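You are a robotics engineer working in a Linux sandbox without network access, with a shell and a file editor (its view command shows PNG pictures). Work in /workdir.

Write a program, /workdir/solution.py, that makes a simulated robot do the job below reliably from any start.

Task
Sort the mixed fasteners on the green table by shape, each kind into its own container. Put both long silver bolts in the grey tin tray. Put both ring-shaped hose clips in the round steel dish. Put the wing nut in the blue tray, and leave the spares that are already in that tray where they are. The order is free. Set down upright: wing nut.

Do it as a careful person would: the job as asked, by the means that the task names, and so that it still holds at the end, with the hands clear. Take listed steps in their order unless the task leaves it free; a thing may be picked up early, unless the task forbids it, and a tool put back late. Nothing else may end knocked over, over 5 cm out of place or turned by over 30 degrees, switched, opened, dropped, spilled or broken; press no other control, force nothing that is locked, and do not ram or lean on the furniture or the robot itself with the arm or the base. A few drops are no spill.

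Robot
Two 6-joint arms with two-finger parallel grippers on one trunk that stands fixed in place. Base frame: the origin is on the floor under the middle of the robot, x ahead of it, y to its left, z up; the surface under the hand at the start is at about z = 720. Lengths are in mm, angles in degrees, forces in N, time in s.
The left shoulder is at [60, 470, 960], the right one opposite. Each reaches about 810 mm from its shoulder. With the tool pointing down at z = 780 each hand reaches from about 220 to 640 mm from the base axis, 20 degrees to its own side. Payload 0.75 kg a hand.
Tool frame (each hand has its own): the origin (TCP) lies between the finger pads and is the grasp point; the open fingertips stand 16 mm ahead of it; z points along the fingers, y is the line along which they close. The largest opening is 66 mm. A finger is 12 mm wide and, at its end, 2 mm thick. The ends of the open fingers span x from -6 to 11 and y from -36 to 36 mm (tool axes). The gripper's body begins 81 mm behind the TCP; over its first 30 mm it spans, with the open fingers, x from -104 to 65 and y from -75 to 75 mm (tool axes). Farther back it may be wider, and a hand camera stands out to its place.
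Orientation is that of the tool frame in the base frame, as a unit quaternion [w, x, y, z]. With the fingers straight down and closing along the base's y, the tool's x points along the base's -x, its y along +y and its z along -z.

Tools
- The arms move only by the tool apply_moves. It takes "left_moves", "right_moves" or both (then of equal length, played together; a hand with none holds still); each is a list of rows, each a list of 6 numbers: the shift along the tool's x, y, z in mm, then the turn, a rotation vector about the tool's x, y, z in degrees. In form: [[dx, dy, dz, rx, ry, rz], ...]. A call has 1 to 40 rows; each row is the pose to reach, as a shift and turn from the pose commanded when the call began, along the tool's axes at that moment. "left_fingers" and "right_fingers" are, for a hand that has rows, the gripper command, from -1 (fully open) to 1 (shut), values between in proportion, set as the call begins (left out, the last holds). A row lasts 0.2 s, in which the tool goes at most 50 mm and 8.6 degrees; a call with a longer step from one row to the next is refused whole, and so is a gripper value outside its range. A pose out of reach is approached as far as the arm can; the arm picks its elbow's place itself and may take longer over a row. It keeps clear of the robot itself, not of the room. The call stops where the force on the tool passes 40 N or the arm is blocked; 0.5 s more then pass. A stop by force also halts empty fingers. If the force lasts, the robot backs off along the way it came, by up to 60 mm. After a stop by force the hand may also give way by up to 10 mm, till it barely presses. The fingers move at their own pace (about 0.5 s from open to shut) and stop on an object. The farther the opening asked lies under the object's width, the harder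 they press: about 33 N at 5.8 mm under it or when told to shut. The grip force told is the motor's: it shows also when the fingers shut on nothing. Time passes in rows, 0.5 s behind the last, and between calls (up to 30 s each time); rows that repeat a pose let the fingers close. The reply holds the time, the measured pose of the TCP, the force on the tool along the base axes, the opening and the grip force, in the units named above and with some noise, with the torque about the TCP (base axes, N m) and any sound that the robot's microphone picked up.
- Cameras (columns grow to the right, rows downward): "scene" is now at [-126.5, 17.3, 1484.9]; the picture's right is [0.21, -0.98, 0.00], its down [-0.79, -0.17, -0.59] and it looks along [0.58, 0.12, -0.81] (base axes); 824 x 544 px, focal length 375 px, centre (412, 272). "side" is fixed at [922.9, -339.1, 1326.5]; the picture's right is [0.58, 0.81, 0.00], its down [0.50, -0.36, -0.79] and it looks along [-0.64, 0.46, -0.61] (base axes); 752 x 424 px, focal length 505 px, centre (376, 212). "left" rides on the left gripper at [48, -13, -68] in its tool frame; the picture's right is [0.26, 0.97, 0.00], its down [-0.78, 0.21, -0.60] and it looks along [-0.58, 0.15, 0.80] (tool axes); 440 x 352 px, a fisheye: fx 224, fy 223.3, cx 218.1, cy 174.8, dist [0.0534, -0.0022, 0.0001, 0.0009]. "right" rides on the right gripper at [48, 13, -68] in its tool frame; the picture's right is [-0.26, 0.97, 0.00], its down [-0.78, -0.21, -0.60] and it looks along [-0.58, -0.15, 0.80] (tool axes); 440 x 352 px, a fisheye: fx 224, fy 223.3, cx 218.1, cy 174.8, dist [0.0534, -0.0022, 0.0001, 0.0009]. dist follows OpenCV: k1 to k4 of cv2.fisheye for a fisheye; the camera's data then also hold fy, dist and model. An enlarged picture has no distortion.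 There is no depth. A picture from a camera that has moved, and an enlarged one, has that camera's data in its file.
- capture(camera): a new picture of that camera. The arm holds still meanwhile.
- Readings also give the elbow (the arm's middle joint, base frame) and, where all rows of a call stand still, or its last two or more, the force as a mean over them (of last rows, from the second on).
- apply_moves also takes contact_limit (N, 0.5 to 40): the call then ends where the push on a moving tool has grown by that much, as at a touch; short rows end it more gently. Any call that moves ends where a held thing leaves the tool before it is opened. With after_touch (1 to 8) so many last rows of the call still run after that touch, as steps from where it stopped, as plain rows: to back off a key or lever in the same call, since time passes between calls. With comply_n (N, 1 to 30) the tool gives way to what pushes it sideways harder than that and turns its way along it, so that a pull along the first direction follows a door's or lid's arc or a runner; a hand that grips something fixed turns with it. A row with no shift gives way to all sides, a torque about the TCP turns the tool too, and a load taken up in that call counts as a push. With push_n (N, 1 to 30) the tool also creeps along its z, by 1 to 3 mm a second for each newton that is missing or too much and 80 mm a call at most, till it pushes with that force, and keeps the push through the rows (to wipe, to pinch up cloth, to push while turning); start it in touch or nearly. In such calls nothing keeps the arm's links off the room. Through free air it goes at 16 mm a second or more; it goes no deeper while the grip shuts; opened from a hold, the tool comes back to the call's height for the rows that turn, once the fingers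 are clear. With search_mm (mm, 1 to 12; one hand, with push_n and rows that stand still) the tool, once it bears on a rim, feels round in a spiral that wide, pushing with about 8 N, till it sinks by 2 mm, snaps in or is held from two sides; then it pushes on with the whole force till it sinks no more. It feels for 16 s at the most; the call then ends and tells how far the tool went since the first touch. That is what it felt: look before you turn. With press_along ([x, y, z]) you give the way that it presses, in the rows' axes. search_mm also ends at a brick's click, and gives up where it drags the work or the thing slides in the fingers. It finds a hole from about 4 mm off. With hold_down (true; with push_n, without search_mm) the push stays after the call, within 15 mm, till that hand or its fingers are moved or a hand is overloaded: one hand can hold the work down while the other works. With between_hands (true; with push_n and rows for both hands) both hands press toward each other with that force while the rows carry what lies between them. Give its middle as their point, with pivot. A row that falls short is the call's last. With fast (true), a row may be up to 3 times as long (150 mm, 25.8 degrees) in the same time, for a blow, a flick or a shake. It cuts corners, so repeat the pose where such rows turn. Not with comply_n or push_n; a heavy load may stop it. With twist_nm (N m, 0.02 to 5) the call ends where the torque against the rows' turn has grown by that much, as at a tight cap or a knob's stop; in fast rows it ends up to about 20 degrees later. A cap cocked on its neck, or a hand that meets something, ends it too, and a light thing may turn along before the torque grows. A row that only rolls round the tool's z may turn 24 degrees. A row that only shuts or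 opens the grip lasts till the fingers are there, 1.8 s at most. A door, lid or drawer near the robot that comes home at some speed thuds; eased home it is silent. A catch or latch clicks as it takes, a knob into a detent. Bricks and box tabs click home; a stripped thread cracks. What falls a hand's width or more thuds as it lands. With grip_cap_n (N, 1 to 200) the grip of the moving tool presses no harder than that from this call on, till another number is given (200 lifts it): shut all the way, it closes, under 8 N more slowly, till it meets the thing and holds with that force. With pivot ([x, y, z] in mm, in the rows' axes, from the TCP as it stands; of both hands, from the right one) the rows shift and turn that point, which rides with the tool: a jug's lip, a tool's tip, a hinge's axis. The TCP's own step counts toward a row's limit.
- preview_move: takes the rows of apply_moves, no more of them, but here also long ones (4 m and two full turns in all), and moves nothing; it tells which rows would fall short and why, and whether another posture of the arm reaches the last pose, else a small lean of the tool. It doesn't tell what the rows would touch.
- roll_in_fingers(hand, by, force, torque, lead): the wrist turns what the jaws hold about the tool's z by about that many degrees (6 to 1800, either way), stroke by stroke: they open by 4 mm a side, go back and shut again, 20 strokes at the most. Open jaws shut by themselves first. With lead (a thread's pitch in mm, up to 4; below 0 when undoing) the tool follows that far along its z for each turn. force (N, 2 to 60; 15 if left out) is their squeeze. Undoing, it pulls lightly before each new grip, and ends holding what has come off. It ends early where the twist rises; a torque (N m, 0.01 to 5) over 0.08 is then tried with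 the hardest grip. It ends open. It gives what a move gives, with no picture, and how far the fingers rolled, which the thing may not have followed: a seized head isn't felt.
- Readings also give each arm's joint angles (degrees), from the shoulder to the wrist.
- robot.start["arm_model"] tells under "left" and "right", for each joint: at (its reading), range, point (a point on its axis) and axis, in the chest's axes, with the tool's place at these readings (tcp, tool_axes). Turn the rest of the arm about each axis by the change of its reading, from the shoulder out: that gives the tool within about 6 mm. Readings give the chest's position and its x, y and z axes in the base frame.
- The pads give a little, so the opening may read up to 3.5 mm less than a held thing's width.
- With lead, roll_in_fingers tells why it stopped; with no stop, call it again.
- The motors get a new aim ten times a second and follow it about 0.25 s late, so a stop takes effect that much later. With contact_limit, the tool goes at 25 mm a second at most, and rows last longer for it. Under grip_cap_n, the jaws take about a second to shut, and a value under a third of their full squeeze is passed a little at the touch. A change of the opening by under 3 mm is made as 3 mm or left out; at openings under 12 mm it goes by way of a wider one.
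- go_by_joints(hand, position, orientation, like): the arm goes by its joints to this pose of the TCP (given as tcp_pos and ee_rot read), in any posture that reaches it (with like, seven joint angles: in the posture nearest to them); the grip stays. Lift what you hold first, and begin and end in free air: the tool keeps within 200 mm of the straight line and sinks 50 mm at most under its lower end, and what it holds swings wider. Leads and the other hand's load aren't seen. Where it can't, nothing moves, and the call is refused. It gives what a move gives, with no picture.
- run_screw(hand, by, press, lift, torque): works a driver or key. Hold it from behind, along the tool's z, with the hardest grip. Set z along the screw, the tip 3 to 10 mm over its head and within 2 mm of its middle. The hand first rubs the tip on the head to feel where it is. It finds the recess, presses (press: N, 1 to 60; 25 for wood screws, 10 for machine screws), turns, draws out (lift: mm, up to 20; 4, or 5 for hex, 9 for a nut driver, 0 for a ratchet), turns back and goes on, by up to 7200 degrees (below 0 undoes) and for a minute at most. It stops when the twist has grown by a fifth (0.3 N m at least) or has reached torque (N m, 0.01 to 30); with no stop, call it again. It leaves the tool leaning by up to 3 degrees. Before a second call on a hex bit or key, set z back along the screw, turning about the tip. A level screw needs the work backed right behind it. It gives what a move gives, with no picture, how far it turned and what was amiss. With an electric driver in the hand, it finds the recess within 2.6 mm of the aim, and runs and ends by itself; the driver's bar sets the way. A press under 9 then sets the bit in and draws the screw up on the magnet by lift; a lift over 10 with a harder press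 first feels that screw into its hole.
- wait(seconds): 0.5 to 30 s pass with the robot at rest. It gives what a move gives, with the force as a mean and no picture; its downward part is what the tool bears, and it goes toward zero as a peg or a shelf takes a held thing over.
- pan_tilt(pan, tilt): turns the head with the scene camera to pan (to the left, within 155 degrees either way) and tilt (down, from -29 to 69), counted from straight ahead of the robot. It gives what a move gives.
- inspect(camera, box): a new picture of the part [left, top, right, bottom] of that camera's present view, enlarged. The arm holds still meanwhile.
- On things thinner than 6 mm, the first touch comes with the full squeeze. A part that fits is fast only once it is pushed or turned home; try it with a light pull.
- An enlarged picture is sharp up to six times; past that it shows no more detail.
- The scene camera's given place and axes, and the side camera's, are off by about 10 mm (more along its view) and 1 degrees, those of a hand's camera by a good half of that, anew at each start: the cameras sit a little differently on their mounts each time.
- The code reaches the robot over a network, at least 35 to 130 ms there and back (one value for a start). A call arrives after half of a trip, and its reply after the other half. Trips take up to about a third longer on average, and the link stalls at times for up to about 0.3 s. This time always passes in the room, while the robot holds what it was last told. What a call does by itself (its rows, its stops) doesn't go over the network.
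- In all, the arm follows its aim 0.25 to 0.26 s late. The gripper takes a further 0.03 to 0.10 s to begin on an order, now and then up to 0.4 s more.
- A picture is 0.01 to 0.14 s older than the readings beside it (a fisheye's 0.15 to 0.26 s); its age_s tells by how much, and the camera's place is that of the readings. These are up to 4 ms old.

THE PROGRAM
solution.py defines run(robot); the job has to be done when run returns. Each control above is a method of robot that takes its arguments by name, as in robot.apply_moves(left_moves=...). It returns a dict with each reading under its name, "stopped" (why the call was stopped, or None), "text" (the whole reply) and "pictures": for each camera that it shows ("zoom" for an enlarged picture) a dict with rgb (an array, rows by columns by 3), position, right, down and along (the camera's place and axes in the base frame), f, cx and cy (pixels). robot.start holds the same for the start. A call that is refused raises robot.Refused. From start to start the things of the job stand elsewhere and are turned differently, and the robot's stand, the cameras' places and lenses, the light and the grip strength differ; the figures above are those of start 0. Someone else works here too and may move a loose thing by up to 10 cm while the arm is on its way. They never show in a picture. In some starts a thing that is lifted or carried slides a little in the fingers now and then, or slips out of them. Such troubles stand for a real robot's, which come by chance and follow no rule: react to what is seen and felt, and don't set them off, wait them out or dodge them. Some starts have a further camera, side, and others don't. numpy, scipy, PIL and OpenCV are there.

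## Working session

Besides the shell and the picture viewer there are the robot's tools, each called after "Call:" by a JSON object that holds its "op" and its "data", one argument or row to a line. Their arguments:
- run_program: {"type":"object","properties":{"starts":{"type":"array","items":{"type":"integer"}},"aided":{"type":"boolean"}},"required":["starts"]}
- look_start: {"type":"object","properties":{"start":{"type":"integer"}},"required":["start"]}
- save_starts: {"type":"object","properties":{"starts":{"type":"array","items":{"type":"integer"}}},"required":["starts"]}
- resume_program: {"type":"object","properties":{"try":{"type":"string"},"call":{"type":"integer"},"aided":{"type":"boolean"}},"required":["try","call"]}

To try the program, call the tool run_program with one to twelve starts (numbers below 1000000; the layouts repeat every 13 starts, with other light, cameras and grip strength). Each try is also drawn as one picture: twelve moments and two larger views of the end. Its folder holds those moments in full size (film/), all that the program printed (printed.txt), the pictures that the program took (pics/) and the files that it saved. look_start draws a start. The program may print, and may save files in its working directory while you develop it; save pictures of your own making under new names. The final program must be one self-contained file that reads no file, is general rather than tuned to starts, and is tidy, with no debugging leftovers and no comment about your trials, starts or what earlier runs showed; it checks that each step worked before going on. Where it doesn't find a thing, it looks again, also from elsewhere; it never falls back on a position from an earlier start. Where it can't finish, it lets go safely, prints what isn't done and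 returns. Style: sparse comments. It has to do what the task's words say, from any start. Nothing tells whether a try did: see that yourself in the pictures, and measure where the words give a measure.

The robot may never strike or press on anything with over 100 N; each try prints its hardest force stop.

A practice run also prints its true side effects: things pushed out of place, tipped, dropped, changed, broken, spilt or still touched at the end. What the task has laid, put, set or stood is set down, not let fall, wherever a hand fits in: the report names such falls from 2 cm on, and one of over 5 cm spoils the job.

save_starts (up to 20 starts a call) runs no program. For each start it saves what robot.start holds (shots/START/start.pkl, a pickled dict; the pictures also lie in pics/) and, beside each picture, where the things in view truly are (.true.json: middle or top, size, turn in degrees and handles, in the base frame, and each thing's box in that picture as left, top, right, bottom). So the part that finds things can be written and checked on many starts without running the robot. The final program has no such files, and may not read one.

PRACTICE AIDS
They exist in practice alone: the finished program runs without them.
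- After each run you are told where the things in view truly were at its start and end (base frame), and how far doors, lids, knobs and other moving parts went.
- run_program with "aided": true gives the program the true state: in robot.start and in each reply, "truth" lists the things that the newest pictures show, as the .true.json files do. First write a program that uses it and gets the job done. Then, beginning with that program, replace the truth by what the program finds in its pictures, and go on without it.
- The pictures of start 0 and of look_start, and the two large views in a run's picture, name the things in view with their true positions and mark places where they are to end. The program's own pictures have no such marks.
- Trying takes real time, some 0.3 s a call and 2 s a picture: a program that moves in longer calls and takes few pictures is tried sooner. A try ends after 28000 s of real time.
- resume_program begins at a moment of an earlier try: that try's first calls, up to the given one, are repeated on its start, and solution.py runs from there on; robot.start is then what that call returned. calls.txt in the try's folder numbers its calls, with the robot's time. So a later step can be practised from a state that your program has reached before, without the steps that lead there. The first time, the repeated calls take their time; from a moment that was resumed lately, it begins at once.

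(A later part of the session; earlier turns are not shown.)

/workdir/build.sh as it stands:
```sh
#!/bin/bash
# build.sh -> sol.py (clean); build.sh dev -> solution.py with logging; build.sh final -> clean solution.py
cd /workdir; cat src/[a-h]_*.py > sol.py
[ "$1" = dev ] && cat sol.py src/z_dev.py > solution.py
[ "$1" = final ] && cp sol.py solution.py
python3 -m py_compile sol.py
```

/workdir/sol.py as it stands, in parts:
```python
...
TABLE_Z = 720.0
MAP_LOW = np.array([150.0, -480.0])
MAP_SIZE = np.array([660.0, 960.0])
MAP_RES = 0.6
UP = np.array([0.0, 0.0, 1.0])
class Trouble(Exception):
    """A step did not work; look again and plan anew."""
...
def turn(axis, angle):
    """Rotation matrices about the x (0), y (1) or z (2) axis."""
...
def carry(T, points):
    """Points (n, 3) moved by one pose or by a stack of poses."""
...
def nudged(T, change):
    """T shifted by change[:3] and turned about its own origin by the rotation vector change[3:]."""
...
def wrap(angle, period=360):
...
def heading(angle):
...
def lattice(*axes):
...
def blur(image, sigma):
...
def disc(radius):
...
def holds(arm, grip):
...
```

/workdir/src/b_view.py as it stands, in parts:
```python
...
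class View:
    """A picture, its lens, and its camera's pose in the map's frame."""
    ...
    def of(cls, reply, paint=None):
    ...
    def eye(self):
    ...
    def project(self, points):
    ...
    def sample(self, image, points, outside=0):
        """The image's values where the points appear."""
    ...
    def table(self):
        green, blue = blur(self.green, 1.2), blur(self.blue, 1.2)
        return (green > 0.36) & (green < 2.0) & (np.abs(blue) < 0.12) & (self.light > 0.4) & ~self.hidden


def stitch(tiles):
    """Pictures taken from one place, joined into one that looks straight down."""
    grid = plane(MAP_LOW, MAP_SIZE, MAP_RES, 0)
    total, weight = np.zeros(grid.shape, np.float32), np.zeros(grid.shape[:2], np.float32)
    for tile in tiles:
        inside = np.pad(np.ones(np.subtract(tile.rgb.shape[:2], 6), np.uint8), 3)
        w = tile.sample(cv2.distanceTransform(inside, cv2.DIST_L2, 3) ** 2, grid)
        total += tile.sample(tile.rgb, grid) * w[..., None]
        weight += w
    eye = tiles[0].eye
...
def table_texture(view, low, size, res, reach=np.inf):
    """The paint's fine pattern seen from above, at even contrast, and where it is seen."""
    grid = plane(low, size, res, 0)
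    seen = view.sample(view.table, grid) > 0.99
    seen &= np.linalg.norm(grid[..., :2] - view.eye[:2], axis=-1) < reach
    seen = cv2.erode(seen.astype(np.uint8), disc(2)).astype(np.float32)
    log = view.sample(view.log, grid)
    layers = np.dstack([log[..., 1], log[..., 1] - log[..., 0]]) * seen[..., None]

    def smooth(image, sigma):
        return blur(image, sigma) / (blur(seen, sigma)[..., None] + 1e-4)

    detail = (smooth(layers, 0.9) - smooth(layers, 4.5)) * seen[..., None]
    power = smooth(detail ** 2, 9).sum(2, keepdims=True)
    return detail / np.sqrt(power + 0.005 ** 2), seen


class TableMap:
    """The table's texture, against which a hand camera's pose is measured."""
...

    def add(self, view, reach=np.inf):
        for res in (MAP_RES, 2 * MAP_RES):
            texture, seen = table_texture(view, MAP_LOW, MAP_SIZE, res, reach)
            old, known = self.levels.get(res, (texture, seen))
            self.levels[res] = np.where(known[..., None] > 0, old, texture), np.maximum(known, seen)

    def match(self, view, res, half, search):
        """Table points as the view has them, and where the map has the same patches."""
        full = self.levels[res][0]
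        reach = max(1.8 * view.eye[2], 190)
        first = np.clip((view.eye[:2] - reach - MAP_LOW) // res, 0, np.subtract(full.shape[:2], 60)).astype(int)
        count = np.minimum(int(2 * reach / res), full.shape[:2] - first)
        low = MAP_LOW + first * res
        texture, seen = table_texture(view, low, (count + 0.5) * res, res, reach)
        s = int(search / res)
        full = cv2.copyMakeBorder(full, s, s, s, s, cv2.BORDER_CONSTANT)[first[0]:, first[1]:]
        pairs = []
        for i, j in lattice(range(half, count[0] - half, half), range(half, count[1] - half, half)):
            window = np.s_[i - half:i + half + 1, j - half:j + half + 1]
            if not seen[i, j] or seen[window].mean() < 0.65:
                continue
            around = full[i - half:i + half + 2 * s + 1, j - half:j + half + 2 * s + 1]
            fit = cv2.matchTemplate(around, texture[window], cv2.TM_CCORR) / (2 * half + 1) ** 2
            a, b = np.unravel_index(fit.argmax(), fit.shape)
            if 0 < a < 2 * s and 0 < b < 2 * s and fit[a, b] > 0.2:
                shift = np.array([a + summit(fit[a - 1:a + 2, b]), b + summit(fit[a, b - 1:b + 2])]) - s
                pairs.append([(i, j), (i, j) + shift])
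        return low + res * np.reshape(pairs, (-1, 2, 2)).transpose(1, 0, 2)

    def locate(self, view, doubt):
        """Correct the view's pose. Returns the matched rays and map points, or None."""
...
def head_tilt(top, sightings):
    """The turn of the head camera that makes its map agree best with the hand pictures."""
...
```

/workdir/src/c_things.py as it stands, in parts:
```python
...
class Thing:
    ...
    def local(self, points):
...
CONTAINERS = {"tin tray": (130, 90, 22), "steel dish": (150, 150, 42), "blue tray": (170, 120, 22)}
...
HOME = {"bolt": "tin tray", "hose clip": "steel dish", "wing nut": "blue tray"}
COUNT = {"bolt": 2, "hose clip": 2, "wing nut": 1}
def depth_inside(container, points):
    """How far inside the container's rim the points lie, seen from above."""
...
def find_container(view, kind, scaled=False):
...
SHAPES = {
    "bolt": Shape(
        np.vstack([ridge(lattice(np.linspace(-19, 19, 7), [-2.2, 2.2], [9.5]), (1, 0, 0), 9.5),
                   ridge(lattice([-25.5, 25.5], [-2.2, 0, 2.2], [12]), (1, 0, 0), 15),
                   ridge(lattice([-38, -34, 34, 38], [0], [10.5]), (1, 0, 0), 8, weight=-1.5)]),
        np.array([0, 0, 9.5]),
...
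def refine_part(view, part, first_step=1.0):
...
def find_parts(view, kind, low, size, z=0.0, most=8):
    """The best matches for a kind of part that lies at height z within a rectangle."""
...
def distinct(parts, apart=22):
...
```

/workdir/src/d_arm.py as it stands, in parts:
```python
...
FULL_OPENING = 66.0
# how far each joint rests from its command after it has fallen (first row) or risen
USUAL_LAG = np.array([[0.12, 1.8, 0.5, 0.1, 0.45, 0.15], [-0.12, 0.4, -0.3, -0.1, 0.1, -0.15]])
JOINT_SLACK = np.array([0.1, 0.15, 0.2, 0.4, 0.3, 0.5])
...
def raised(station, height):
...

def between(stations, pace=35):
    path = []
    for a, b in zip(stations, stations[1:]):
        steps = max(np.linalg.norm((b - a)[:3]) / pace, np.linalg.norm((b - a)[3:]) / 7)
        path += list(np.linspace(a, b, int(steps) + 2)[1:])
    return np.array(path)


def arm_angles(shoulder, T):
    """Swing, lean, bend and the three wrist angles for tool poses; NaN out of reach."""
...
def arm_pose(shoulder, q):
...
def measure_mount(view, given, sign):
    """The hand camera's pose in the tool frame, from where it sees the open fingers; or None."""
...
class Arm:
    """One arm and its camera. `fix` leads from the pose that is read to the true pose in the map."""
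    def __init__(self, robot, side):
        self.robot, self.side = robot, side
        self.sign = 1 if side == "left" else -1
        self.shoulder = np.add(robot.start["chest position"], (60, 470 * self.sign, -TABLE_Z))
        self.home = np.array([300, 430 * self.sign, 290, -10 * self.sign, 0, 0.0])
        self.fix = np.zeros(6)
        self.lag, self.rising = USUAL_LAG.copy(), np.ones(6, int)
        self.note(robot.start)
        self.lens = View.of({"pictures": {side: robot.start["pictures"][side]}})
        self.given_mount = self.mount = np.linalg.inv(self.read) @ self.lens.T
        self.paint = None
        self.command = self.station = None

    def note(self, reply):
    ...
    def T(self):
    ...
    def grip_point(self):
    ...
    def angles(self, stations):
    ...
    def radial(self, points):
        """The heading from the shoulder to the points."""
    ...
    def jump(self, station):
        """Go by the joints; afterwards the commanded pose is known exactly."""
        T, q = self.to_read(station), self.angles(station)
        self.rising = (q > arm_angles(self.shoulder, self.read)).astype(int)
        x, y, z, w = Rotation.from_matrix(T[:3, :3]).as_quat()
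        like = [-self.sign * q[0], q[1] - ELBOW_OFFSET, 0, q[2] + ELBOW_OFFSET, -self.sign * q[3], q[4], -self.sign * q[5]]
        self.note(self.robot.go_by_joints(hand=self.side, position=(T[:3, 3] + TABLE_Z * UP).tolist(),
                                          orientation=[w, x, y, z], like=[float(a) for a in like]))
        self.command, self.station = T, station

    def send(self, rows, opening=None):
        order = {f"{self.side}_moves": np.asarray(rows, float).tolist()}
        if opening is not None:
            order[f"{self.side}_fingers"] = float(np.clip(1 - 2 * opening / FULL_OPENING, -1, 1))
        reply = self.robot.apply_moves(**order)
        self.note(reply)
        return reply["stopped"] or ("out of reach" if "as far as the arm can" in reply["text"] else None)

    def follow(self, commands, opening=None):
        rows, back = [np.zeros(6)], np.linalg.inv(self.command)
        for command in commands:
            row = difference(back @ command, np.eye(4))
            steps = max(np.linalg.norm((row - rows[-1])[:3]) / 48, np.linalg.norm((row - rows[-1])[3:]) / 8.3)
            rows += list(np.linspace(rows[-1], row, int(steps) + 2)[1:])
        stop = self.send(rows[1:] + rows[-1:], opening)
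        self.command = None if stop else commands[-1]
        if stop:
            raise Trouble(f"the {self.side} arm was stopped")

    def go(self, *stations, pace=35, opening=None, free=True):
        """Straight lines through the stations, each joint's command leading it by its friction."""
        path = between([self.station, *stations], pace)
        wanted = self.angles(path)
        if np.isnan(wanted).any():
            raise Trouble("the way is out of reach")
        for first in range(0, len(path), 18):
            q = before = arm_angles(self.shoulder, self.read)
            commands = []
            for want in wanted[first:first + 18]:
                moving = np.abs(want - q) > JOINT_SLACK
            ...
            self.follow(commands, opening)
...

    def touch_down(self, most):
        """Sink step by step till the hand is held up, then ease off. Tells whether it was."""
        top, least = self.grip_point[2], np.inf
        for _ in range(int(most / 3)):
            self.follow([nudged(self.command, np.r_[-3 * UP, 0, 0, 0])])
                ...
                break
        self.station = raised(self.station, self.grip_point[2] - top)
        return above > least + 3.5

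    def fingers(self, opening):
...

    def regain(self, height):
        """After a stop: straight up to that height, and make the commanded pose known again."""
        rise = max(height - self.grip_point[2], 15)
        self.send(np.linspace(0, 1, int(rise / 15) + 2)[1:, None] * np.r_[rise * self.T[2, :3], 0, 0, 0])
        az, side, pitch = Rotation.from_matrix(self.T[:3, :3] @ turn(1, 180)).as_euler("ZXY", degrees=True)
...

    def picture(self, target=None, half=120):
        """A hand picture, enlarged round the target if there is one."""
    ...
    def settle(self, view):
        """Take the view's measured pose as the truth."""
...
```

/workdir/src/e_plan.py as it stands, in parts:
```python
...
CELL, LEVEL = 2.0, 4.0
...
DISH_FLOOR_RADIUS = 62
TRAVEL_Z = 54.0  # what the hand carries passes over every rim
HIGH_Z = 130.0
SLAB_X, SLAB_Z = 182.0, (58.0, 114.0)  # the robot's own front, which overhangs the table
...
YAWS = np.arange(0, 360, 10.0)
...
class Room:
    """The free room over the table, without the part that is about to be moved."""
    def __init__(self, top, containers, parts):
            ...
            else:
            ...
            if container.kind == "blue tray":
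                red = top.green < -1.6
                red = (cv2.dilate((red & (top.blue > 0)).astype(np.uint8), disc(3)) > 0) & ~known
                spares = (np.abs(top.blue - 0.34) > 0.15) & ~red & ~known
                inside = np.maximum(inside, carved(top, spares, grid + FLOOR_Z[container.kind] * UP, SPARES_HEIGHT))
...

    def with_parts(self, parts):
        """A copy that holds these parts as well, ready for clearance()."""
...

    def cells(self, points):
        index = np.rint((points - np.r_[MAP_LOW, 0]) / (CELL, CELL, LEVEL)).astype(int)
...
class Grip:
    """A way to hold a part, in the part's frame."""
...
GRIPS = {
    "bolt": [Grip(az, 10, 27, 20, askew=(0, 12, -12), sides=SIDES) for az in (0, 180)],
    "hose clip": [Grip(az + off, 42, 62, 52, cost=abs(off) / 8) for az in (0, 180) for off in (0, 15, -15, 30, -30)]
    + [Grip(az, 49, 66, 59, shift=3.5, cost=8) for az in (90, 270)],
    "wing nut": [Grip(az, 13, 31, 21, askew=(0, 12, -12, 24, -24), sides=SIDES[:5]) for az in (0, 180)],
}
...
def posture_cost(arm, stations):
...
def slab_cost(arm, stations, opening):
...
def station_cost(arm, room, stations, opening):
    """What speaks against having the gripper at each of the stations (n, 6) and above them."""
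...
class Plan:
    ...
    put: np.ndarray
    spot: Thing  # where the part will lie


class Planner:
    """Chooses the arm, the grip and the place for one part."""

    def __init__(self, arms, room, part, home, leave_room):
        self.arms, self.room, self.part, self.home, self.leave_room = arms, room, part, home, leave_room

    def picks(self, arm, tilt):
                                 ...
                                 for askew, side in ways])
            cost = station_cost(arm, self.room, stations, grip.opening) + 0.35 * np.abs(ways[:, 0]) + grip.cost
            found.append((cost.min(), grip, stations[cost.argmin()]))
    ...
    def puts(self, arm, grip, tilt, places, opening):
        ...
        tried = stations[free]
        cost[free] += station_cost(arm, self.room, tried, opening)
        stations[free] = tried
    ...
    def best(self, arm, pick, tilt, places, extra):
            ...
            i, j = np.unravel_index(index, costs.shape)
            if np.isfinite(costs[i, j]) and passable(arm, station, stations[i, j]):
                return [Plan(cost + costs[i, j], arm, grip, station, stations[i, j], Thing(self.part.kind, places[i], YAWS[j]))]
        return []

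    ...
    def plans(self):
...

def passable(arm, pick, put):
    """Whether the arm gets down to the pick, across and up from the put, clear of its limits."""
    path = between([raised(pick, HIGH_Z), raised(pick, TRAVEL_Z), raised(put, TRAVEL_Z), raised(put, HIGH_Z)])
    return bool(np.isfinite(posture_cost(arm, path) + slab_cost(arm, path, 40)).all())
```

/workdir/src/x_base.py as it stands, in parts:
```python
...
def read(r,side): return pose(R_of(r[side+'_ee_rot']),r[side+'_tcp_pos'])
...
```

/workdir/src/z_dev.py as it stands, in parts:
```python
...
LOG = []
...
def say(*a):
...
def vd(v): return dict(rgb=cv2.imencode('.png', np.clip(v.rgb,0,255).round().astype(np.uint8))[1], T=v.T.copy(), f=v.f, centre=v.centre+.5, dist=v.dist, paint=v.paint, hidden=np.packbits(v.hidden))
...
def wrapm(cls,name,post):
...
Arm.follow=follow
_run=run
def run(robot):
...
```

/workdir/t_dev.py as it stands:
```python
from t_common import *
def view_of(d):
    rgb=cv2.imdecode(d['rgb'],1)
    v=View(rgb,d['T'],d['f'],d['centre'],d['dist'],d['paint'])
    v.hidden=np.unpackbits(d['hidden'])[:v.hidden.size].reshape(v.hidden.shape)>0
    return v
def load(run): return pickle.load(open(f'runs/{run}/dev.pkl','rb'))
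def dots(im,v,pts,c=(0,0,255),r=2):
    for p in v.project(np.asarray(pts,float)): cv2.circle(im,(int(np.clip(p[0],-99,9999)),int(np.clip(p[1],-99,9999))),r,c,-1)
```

View /workdir/v/a.png

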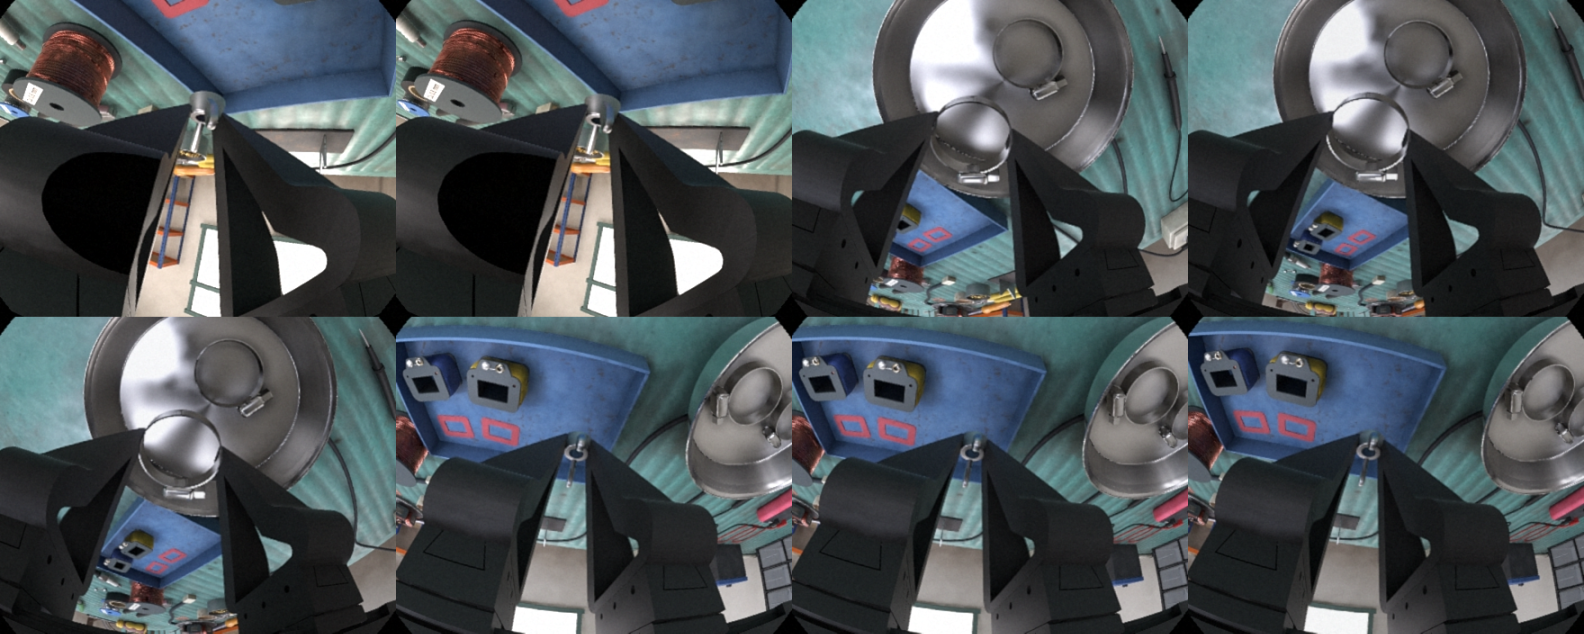

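```bash
cd /workdir && cat runs/010_start4/pics/203_left.json; cat > /tmp/t22.py <<'EOF'
import sys,json; sys.path.insert(0,'/workdir')
from t_dev import *
import sol
def pic(run,name,paint):
    j=json.load(open(f'runs/{run}/pics/{name}.json')); j={k:(np.array(v) if isinstance(v,list) else v) for k,v in j.items()}
    j['rgb']=cv2.imread(f'runs/{run}/pics/{name}.png')[...,::-1].copy(); return j
print(pic('010_start4','203_left',None).keys())
EOF
python /tmp/t22.py; grep -n "^cal" runs/010_start[24]/dev.txt | cut -c1-200
```

```text
{"position": [557.1, 110.4, 813.2], "right": [0.4527, 0.873, -0.1816], "down": [0.3225, 0.0297, 0.9461], "along": [0.8313, -0.4869, -0.2681], "f": 224.0, "cx": 218.1, "cy": 174.8, "fy": 223.3, "dist": [0.0534, -0.0022, 0.0001, 0.0009], "model": "fisheye", "age_s": 0.221}dict_keys(['position', 'right', 'down', 'along', 'f', 'cx', 'cy', 'fy', 'dist', 'model', 'age_s', 'rgb'])
runs/010_start2/dev.txt:3:cal [(([ 0.6, -4.1,  1.4, -1.3, -0.2, -0.3]), ([ 6.4,  5.9, -8.7])), (([ 3.9, -1.6,  3.7,  2.7,  3. , -3.5]), ([-1.5, -1.1,  5.3]))]
runs/010_start4/dev.txt:3:cal [(([-2.9, -6.8,  1.2, -0.2, -1.7, -0.1]), ([-8. ,  0.1,  5. ])), (([-5. , -1.8,  2.8,  0.7,  0.5, -4.9]), ([ 6.4, 10.2, -0.2]))]
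```

```bash
cd /workdir && python - <<'EOF'
p='src/d_arm.py'; s=open(p).read()
s=s.replace("USUAL_LAG = np.array([[0.12, 1.8, 0.5, 0.1, 0.45, 0.15], [-0.12, 0.4, -0.3, -0.1, 0.1, -0.15]])",
"USUAL_LAG = np.array([[0.13, 2.5, 0.75, 0.12, 0.2, 0.15], [-0.13, 0.33, -0.05, -0.12, -0.27, -0.15]])")
s=s.replace("self.lag, self.rising = USUAL_LAG.copy(), np.ones(6, int)","self.rising = np.ones(6, int)")
a=s.index("    def go(self"); b=s.index("    def touch_down(self")
s=s[:a]+'''    def go(self, *stations, pace=35, opening=None):
        """Straight lines through the stations, each joint's command leading it by its friction."""
        path = between([np.r_[self.grip_point, self.station[3:]], *stations], pace)
        wanted = self.angles(path)
        if np.isnan(wanted).any():
            raise Trouble("the way is out of reach")
        for first in range(0, len(path), 18):
            q, commands = arm_angles(self.shoulder, self.read), []
            extra = np.clip(q - arm_angles(self.shoulder, self.command) - USUAL_LAG[self.rising, range(6)], -0.4, 0.4)
            for want in wanted[first:first + 18]:
                moving = np.abs(want - q) > JOINT_SLACK
                rising = np.where(moving, want > q, self.rising)
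                extra = np.where(rising == self.rising, np.nan_to_num(extra), 0)
                self.rising, q = rising, np.where(moving, want, q)
                commands.append(arm_pose(self.shoulder, want - USUAL_LAG[rising, range(6)] - extra))
            self.follow(commands, opening)
            self.station = path[first:first + 18][-1]

'''+s[b:]
s=s.replace('''        self.note(self.robot.go_by_joints(hand=self.side, position=(T[:3, 3] + TABLE_Z * UP).tolist(),
                                          orientation=[w, x, y, z], like=[float(a) for a in like]))
        self.command, self.station = T, station
''','''        try:
            reply = self.robot.go_by_joints(hand=self.side, position=(T[:3, 3] + TABLE_Z * UP).tolist(),
                                            orientation=[w, x, y, z], like=[float(a) for a in like])
        except self.robot.Refused:
            raise Trouble(f"the {self.side} arm cannot go there")
        self.note(reply)
        self.command, self.station = T, station
        self.check(reply)

    def check(self, reply):
        if reply["stopped"] or "as far as the arm can" in reply["text"]:
            self.command = None
            raise Trouble(f"the {self.side} arm did not get there: {(reply['stopped'] or 'out of reach').split(';')[0]}")
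''')
s=s.replace('''        return reply["stopped"] or ("out of reach" if "as far as the arm can" in reply["text"] else None)
''','''        return reply
''')
s=s.replace('''        stop = self.send(rows[1:] + rows[-1:], opening)
        self.command = None if stop else commands[-1]
        if stop:
            raise Trouble(f"the {self.side} arm was stopped")
''','''        self.command = commands[-1]
        self.check(self.send(rows[1:] + rows[-1:], opening))
''')
s=s.replace('''def between(stations''','''def level(station, z):
    return np.r_[station[:2], z, station[3:]]


def between(stations''')
s=s.replace("        rise = max(height - self.grip_point[2], 15)\n","        rise = max(height - self.grip_point[2], 10) + 20\n")
s=s.replace("        self.station = raised(self.station, self.grip_point[2] - top)\n","        self.station = np.r_[self.grip_point, self.station[3:]]\n")
s=s.replace("        top, least = self.grip_point[2], np.inf\n","        least = np.inf\n")
open(p,'w').write(s)

p='src/b_view.py'; s=open(p).read()
s=s.replace('''        return (green > 0.36) & (green < 2.0) & (np.abs(blue) < 0.12) & (self.light > 0.4) & ~self.hidden
''','''        return (green > 0.36) & (green < 2.0) & (np.abs(blue) < 0.12) & (self.light > 0.4) & ~self.hidden

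    @cached_property
    def washers(self):
        """The flat red spares in the blue tray."""
        return cv2.dilate(np.uint8((self.green < -1.6) & (self.blue > 0)), disc(3)) > 0

    @cached_property
    def ground(self):
        """What lies about level with the table: its paint, and the blue tray's floor."""
        return self.table | ((np.abs(blur(self.blue, 1.2) - 0.34) < 0.15) | self.washers) & ~self.hidden
''')
s=s.replace("seen = view.sample(view.table, grid) > 0.99","seen = view.sample(view.ground, grid) > 0.99")
s=s.replace('''    def add(self, view, reach=np.inf):
        for res in (MAP_RES, 2 * MAP_RES):
            texture, seen = table_texture(view, MAP_LOW, MAP_SIZE, res, reach)
            old, known = self.levels.get(res, (texture, seen))
            self.levels[res] = np.where(known[..., None] > 0, old, texture), np.maximum(known, seen)
''','''    def draw(self, top):
        self.levels = {res: table_texture(top, MAP_LOW, MAP_SIZE, res)[0] for res in (MAP_RES, 2 * MAP_RES)}
''').replace("full = self.levels[res][0]","full = self.levels[res]")
open(p,'w').write(s)

p='src/e_plan.py'; s=open(p).read()
s=s.replace('''                red = top.green < -1.6
                red = (cv2.dilate((red & (top.blue > 0)).astype(np.uint8), disc(3)) > 0) & ~known
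''','''                red = top.washers & ~known
''')
s=s.replace("TRAVEL_Z = 54.0  # what the hand carries passes over every rim\n","HOVER_Z = 62.0\n")
s=s.replace('''    def cells(self, points):''','''    def carrying_height(self, start, end):
        """The height at which what the hand holds passes over everything on the way."""
        near = cv2.dilate(self.heights, disc(46 / CELL))
        return max(near[self.cells(np.linspace(start[:3], end[:3], 60))[:2]].max() + 12, 30)

    def cells(self, points):''')
s=s.replace("    spot: Thing  # where the part will lie\n","    spot: Thing  # where the part will lie\n    lift: float\n")
s=s.replace('''    def __init__(self, arms, room, part, home, leave_room):
        self.arms, self.room, self.part, self.home, self.leave_room = arms, room, part, home, leave_room
''','''    def __init__(self, arms, room, part, home, leave_room, failures):
        self.arms, self.room, self.part, self.home = arms, room, part, home
        self.leave_room, self.failures = leave_room, failures

    def cost(self, arm, stations, opening):
        cost = station_cost(arm, self.room, stations, opening)
        for failed_arm, station in self.failures:
            apart = np.linalg.norm((stations - station) / (14, 14, 14, 30, 12, 12), axis=1)
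            cost += 15 * np.exp(-apart ** 2) * (arm is failed_arm)
        return cost
''')
s=s.replace("cost = station_cost(arm, self.room, stations, grip.opening) + 0.35","cost = self.cost(arm, stations, grip.opening) + 0.35")
s=s.replace("cost[free] += station_cost(arm, self.room, tried, opening)","cost[free] += self.cost(arm, tried, opening)")
s=s.replace('''            if np.isfinite(costs[i, j]) and passable(arm, station, stations[i, j]):
                return [Plan(cost + costs[i, j], arm, grip, station, stations[i, j], Thing(self.part.kind, places[i], YAWS[j]))]
''','''            put, lift = stations[i, j], self.room.carrying_height(station, stations[i, j])
            if np.isfinite(costs[i, j]) and passable(arm, station, put, station[2] + lift):
                return [Plan(cost + costs[i, j], arm, grip, station, put, Thing(self.part.kind, places[i], YAWS[j]), lift)]
''')
s=s.replace("def passable(arm, pick, put):","def passable(arm, pick, put, z):")
s=s.replace("between([raised(pick, HIGH_Z), raised(pick, TRAVEL_Z), raised(put, TRAVEL_Z), raised(put, HIGH_Z)])","between([level(pick, HIGH_Z), level(pick, z), level(put, z), level(put, HIGH_Z)])")
s=s.replace('[Grip(az, 10, 27, 20,','[Grip(az, 8.5, 27, 20,').replace("Grip(az + off, 42, 62, 52,","Grip(az + off, 40, 62, 52,").replace("Grip(az, 49, 66, 59,","Grip(az, 47, 66, 59,").replace("Grip(az, 13, 31, 21,","Grip(az, 11.6, 31, 21,")
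open(p,'w').write(s)
EOF
cat > src/f_job.py <<'EOF'


# ---------------------------------------------------------------- the job

FIELD_LOW, FIELD_SIZE = (170, -400), (520, 820)
SURE_SCORE = {"bolt": 0.8, "hose clip": 0.6, "wing nut": 0.72}
NEAR_SCORE = {"bolt": 0.72, "hose clip": 0.55, "wing nut": 0.64}
MOST_ROUNDS = 30


class Job:
    def __init__(self, robot):
        self.robot = robot
        self.arms = [Arm(robot, side) for side in ("left", "right")]
        self.map = TableMap()
        self.head_fix, self.boxes, self.top = np.eye(4), None, None
        self.containers = {}
        self.loose, self.hints = [], []
        self.laid = []  # each in its container's frame
        self.spotted = []  # seen by a hand camera only
        self.missed, self.failures = [], []

    # ---- seeing

    def head_picture(self, box):
        view = View.of(self.robot.inspect(camera="scene", box=box), self.top and self.top.paint)
        view.T = self.head_fix @ view.T
        return view

    def head_box(self, middle, half):
        uv = self.wide.project(middle + lattice([-half, half], [-half, half], [0]))
        return [int(v) for v in (*uv.min(0), *uv.max(0))]

    def overview(self):
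        for arm in self.arms:
            self.retire(arm)
        if self.boxes is None:
            self.robot.pan_tilt(pan=0, tilt=54)
            self.wide = View.of(self.robot.capture(camera="scene"))
            self.boxes = [self.head_box(middle, 158) for middle in lattice([340, 620], [-300, 0, 300], [0])]
        return stitch([self.head_picture(box) for box in self.boxes])

    def sight_table(self, arm):
        """Calibrate a hand camera on its fingers and the map. Returns its view and the matches."""
        for x, y, z, az in ((340, 130, 170, -40), (330, 60, 150, -50), (370, 200, 190, -60), (320, 150, 120, -20)):
            arm.jump(np.array([x, y * arm.sign, z, az * arm.sign, 0, 0.0]))
            arm.fingers(FULL_OPENING)
            view = arm.picture()
            mount = measure_mount(view, arm.given_mount, arm.sign)
            match = None if mount is None else self.map.locate(view, 70)
            if match:
                arm.mount, arm.paint = mount, view.paint
                self.retire(arm)
                return view, match
        raise Trouble(f"the {arm.side} hand's camera does not recognise the table")

    def calibrate(self):
        top = self.overview()
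        given = top.T
        self.map.draw(top)
        sights = [self.sight_table(arm) for arm in self.arms]
        top.T = nudged(top.T, np.r_[0, 0, 0, head_tilt(top, [(view.T, *match) for view, match in sights]), 0])
        fits = [find_container(top, kind, scaled=True) for kind in CONTAINERS]
        top.T[2, 3] /= np.median([scale for container, scale in fits if container] or [1.0])
        self.head_fix = top.T @ np.linalg.inv(given)
        self.map.draw(top)
        for arm, (view, _) in zip(self.arms, sights):
            self.map.locate(view, 45)
            arm.settle(view)

    def look(self, arm, target, doubt):
        """A close picture of the target; the hand's true pose is measured on the way."""
        view = arm.picture(target)
        if self.map.locate(view, doubt):
            arm.settle(view)
        elif doubt > 12 and target is not None:
            view.T = self.look(arm, None, doubt).T
        return view

    def placed(self):
        homes = [self.containers.get(HOME[part.kind]) for part in self.laid]
        return [replace(part, at=carry(home.T, part.at[None])[0], yaw=part.yaw + home.yaw)
                for part, home in zip(self.laid, homes) if home]

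    def lacking(self, kind):
        return COUNT[kind] - sum(part.kind == kind for part in self.laid + self.loose)

    def on_table(self, part):
        return all(depth_inside(container, part.at) < 0 for container in self.containers.values())

    def survey(self):
        self.top = top = self.overview()
        self.map.draw(top)
        found = [find_container(top, kind)[0] for kind in CONTAINERS]
        self.containers = {container.kind: container for container in found if container}
        self.loose, self.hints = [], []
        for kind in COUNT:
            parts = [part for part in find_parts(top, kind, FIELD_LOW, FIELD_SIZE) if self.on_table(part)
                     and sum(np.linalg.norm(part.at - other.at) < 8 for other in self.missed) < 2]
            sure = [part for part in parts if part.score > SURE_SCORE[kind]]
            self.loose += distinct(sure + [part for part in self.spotted if part.kind == kind])[:COUNT[kind]]
            self.hints += [part for part in parts if -0.25 < part.score - SURE_SCORE[kind] <= 0][:3]

    def search(self):
        """Look with the hands for the parts that the head camera does not show clearly."""
        targets = [part.at for part in self.hints if self.lacking(part.kind) > 0]
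        targets += list(lattice([225, 365, 505, 620], [-60, 70, -190, 200, -320, 330], [0.0]))
        for target in targets:
            kinds = [kind for kind in COUNT if self.lacking(kind) > 0]
            if not kinds:
                break
            arm, station = viewpoint(self.arms, target)
            if arm is None:
                continue
            for other in self.arms:
                if other is not arm:
                    self.retire(other)
            arm.jump(station)
            arm.fingers(FULL_OPENING)
            view = self.look(arm, target, 30)
            for kind in kinds:
                for part in find_parts(view, kind, target[:2] - 85, (170, 170), most=3):
                    if part.score > NEAR_SCORE[kind] and self.on_table(part) and all(
                            np.linalg.norm(part.at - other.at) > 18 for other in self.loose):
                        self.spotted.append(part)
                        self.loose.append(part)

    def check_container(self, arm, container):
        """Make sure, with the hand's camera and the head's, that no table shows where it stood."""
        inside = carry(container.T, lattice(*[np.arange(-84, 85, 4.0)] * 2, [CONTAINERS[container.kind][2]]))
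        for view, margin in ((self.look(arm, None, 24), 12), (self.head_picture(self.head_box(container.at, 130)), 6)):
            if vacated(view, inside[depth_inside(container, inside) > margin]) > 0.04:
                raise Trouble(f"the {container.kind} has been moved")

    # ---- moving

    def retire(self, arm):
        """Park the hand beside the table, empty."""
        if arm.station is not None and arm.command is None:
            arm.regain(0)
        if arm.grip and arm.holds():
            arm.touch_down(90)
            arm.let_go()
        arm.grip = None
        if arm.station is not None and arm.station[2] < HIGH_Z - 1:
            arm.go(level(arm.station, HIGH_Z))
        if arm.station is not arm.home:
            arm.jump(arm.home)

    def find_again(self, arm, part):
        view = self.look(arm, part.at, 24)
        found = find_parts(view, part.kind, part.at[:2] - 45, (90, 90), part.at[2], most=2)
        if not found or found[0].score < NEAR_SCORE[part.kind]:
            self.missed.append(part)
            raise Trouble(f"the {part.kind} is not where it was")
        yaw = part.yaw + wrap(found[0].yaw - part.yaw, SHAPES[part.kind].period)
        if np.linalg.norm(found[0].at - part.at) > 8 or abs(yaw - part.yaw) > 20:
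            raise Trouble(f"the {part.kind} has been moved")
        return replace(found[0], yaw=yaw)

    def take(self, part, plan):
        """Grip the part. Returns the station at which it was gripped."""
        arm, grip = plan.arm, plan.grip
        for other in self.arms:
            if other is not arm:
                self.retire(other)
        arm.jump(level(plan.pick, HIGH_Z))
        arm.go(level(plan.pick, part.at[2] + HOVER_Z), opening=grip.opening)
        seen = self.find_again(arm, part)
        station = plan.pick + np.r_[seen.at - part.at, seen.yaw - part.yaw, 0, 0]
        arm.go(raised(station, 45), raised(station, 20), pace=12)
        riding = (grip.opening - grip.width) / 2 * np.sin(np.radians(abs(station[5])))
        for _ in range(8):
            closer = refine_part(self.look(arm, seen.at, 8), seen)
            if closer.score < NEAR_SCORE[part.kind] - 0.15:
                raise Trouble(f"the {part.kind} is not between the fingers")
            station[:3] += closer.at - seen.at
            seen = replace(seen, at=closer.at)
            ahead, aside, above = (arm.grip_point - station[:3]) @ turn(2, station[3])
            centred = abs(ahead) < 3 and abs(aside) < 3.5
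            if centred and above < 1.6 + riding:
                break
            if not centred and above < 6:
                arm.go(raised(station, 20), pace=10)
            for height in (13, 6, 0):
                if arm.grip_point[2] - station[2] > height + 1:
                    arm.go(raised(station, height), pace=4)
        else:
            raise Trouble(f"the hand does not settle over the {part.kind}")
        arm.grip = grip
        arm.fingers(0)
        if not arm.holds():
            arm.let_go()
            raise Trouble(f"the fingers did not get the {part.kind}")
        return level(station, arm.grip_point[2])

    def lay(self, arm, station, leeway):
        """Lower what the hand holds till it stands, within the leeway of the station, and let go."""
        arm.go(raised(station, 17), pace=8)
        self.look(arm, station[:3] * (1, 1, 0), 8)
        arm.go(raised(station, 11), pace=4)
        arm.go(raised(station, 6), pace=4)
        if not arm.touch_down(24) or arm.grip_point[2] > station[2] + leeway:
            raise Trouble("the place is not free")
        arm.let_go()
        arm.go(raised(arm.station, 24), pace=6)
        arm.go(level(station, HOVER_Z + 8), opening=min(arm.opening + 20, FULL_OPENING))

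    def transfer(self, part, plan):
        arm, home = plan.arm, self.containers[HOME[part.kind]]
        self.spotted = [other for other in self.spotted if other is not part]
        self.failures.append((arm, plan.pick))
        gripped = self.take(part, plan)
        put = raised(plan.put, gripped[2] - plan.pick[2] if gripped[5] == 0 else 0)
        z = gripped[2] - part.at[2] + plan.lift
        arm.go(level(gripped, z), pace=10)
        self.failures[-1] = arm, plan.put
        try:
            arm.go(level(put, z), pace=22)
            if plan.spot.at[2] > 0:
                self.check_container(arm, home)
            if not arm.holds():
                raise Trouble(f"the {part.kind} has slipped out")
            self.lay(arm, put, 5 if part.kind == "wing nut" else 18)
        except Trouble:
            if arm.holds():
                if arm.command is None:
                    arm.regain(0)
                arm.go(level(arm.station, z), pace=12)
                arm.go(level(gripped, z), pace=22)
                self.lay(arm, gripped, np.inf)
            raise
        self.failures.pop()
        self.look(arm, plan.spot.at, 8)
        if plan.spot.at[2] > 0:
            self.laid.append(replace(plan.spot, at=home.local(plan.spot.at), yaw=plan.spot.yaw - home.yaw))

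    def choose(self):
        placed = self.placed()
        empty = Room(self.top, self.containers, self.loose + placed)
        options = []
        for part in self.loose:
            if HOME[part.kind] in self.containers:
                room = empty.with_parts([other for other in self.loose + placed if other is not part])
                first = COUNT[part.kind] - sum(other.kind == part.kind for other in placed) > 1
                planner = Planner(self.arms, room, part, self.containers[HOME[part.kind]], first, self.failures)
                options += [(plan.cost, part, plan) for plan in planner.plans()[:1]]
        return min(options, key=lambda option: option[0])[1:] if options else (None, None)

    def work(self):
        self.calibrate()
        for _ in range(MOST_ROUNDS):
            try:
                self.survey()
                self.search()
                part, plan = self.choose()
                if part is None:
                    break
                self.transfer(part, plan)
            except Trouble as trouble:
                print(f"{trouble}; looking again")
        for arm in self.arms:
            self.retire(arm)


def vacated(view, points):
    return float(view.sample(view.table, points).mean())


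def run(robot):
    Job(robot).work()
EOF
python - <<'EOF'
p='/workdir/src/d_arm.py'; s=open(p).read()
s=s.replace("        self.command = self.station = None\n","        self.command = self.station = self.grip = None\n")
s=s.replace('''    def regain(self''','''    def holds(self):
        return self.grip is not None and abs(self.opening - self.grip.width) < 1.5 + 0.06 * self.grip.width

    def let_go(self):
        grip, self.grip = self.grip, None
        self.fingers(max(grip.release, min(self.opening + 10, FULL_OPENING)))

    def regain(self''')
open(p,'w').write(s)
p='/workdir/src/e_plan.py'; s=open(p).read()
s+='''

def viewpoint(arms, target):
    """An arm and a station from which its camera looks down on the target; or None twice."""
    options = []
    for arm in arms:
        az, tilt = lattice(arm.radial(target) + np.arange(-60, 61, 20), [0, 15, 30]).T
        at = target - heading(az) * (10 + 3.2 * tilt)[:, None] + HIGH_Z * UP
        stations = np.c_[at, az, tilt, 0 * tilt]
        cost = posture_cost(arm, stations) + slab_cost(arm, stations, FULL_OPENING) + 0.2 * tilt
        options.append((cost.min(), arm, stations[cost.argmin()]))
    cost, arm, station = min(options, key=lambda option: option[0])
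    return (arm, station) if np.isfinite(cost) else (None, None)
'''
open(p,'w').write(s)
p='/workdir/src/z_dev.py'; s=open(p).read()
s=s.replace("_run=run","""_vac=vacated
def vacated(view,points):
    r=_vac(view,points); say('   vacated %.3f'%r); LOG.append(('vac',vd(view),points)); return r
wrapm(Job,'search',lambda s,r:s.spotted and say(' spotted',[(p.kind[:4],p.at[:2].round(),round(p.score,2)) for p in s.spotted]))
_run=run""")
open(p,'w').write(s)
EOF
./build.sh dev; python - <<'EOF'
import sys; sys.path.insert(0,'/workdir')
from t_common import *
class R: start=pickle.load(open('/workdir/shots/0/start.pkl','rb'))
arms=[Arm(R,s) for s in ('left','right')]
for t in lattice([225, 365, 505, 620], [-60, 70, -190, 200, -320, 330], [0.0]):
    a,s=viewpoint(arms,t); print(t,a and a.side,s)
EOF
```

```text
[225. -60.   0.] right [221.3 -69.3 130.   68.1   0.    0. ]
[225.  70.   0.] left [221.2  79.2 130.  -67.6   0.    0. ]
[ 225. -190.    0.] right [ 219.9 -198.6  130.    59.5    0.     0. ]
[225. 200.   0.] left [219.8 208.5 130.  -58.6   0.    0. ]
[ 225. -320.    0.] right [ 217.6 -326.7  130.    42.3    0.     0. ]
[225. 330.   0.] left [217.4 336.5 130.  -40.3   0.    0. ]
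[365. -60.   0.] right [359.  -68.  130.   53.3   0.    0. ]
[365.  70.   0.] left [358.9  78.  130.  -52.7   0.    0. ]
[ 365. -190.    0.] right [ 357.6 -196.8  130.    42.5    0.     0. ]
[365. 200.   0.] left [357.5 206.6 130.  -41.5   0.    0. ]
[ 365. -320.    0.] right [ 356.  -324.4  130.    26.2    0.     0. ]
[365. 330.   0.] left [355.9 334.2 130.  -24.7   0.    0. ]
[505. -60.   0.] right [462.3 -99.3 130.   42.6  15.    0. ]
[505.  70.   0.] left [461.9 108.8 130.  -42.   15.    0. ]
[ 505. -190.    0.] right [ 496.5 -195.3  130.    32.2    0.     0. ]
[505. 200.   0.] left [496.5 205.2 130.  -31.3   0.    0. ]
[ 505. -320.    0.] right [ 495.5 -323.2  130.    18.6    0.     0. ]
[505. 330.   0.] left [495.5 333.  130.  -17.5   0.    0. ]
[620. -60.   0.] right [573.2 -94.3 130.   36.2  15.    0. ]
[620.  70.   0.] left [572.8 103.7 130.  -35.5  15.    0. ]
[ 620. -190.    0.] right [ 568.1 -215.9  130.    26.6   15.     0. ]
[620. 200.   0.] left [567.8 225.2 130.  -25.7  15.    0. ]
[ 620. -320.    0.] right [ 610.3 -322.6  130.    15.     0.     0. ]
[620. 330.   0.] left [610.3 332.4 130.  -14.    0.    0. ]
```

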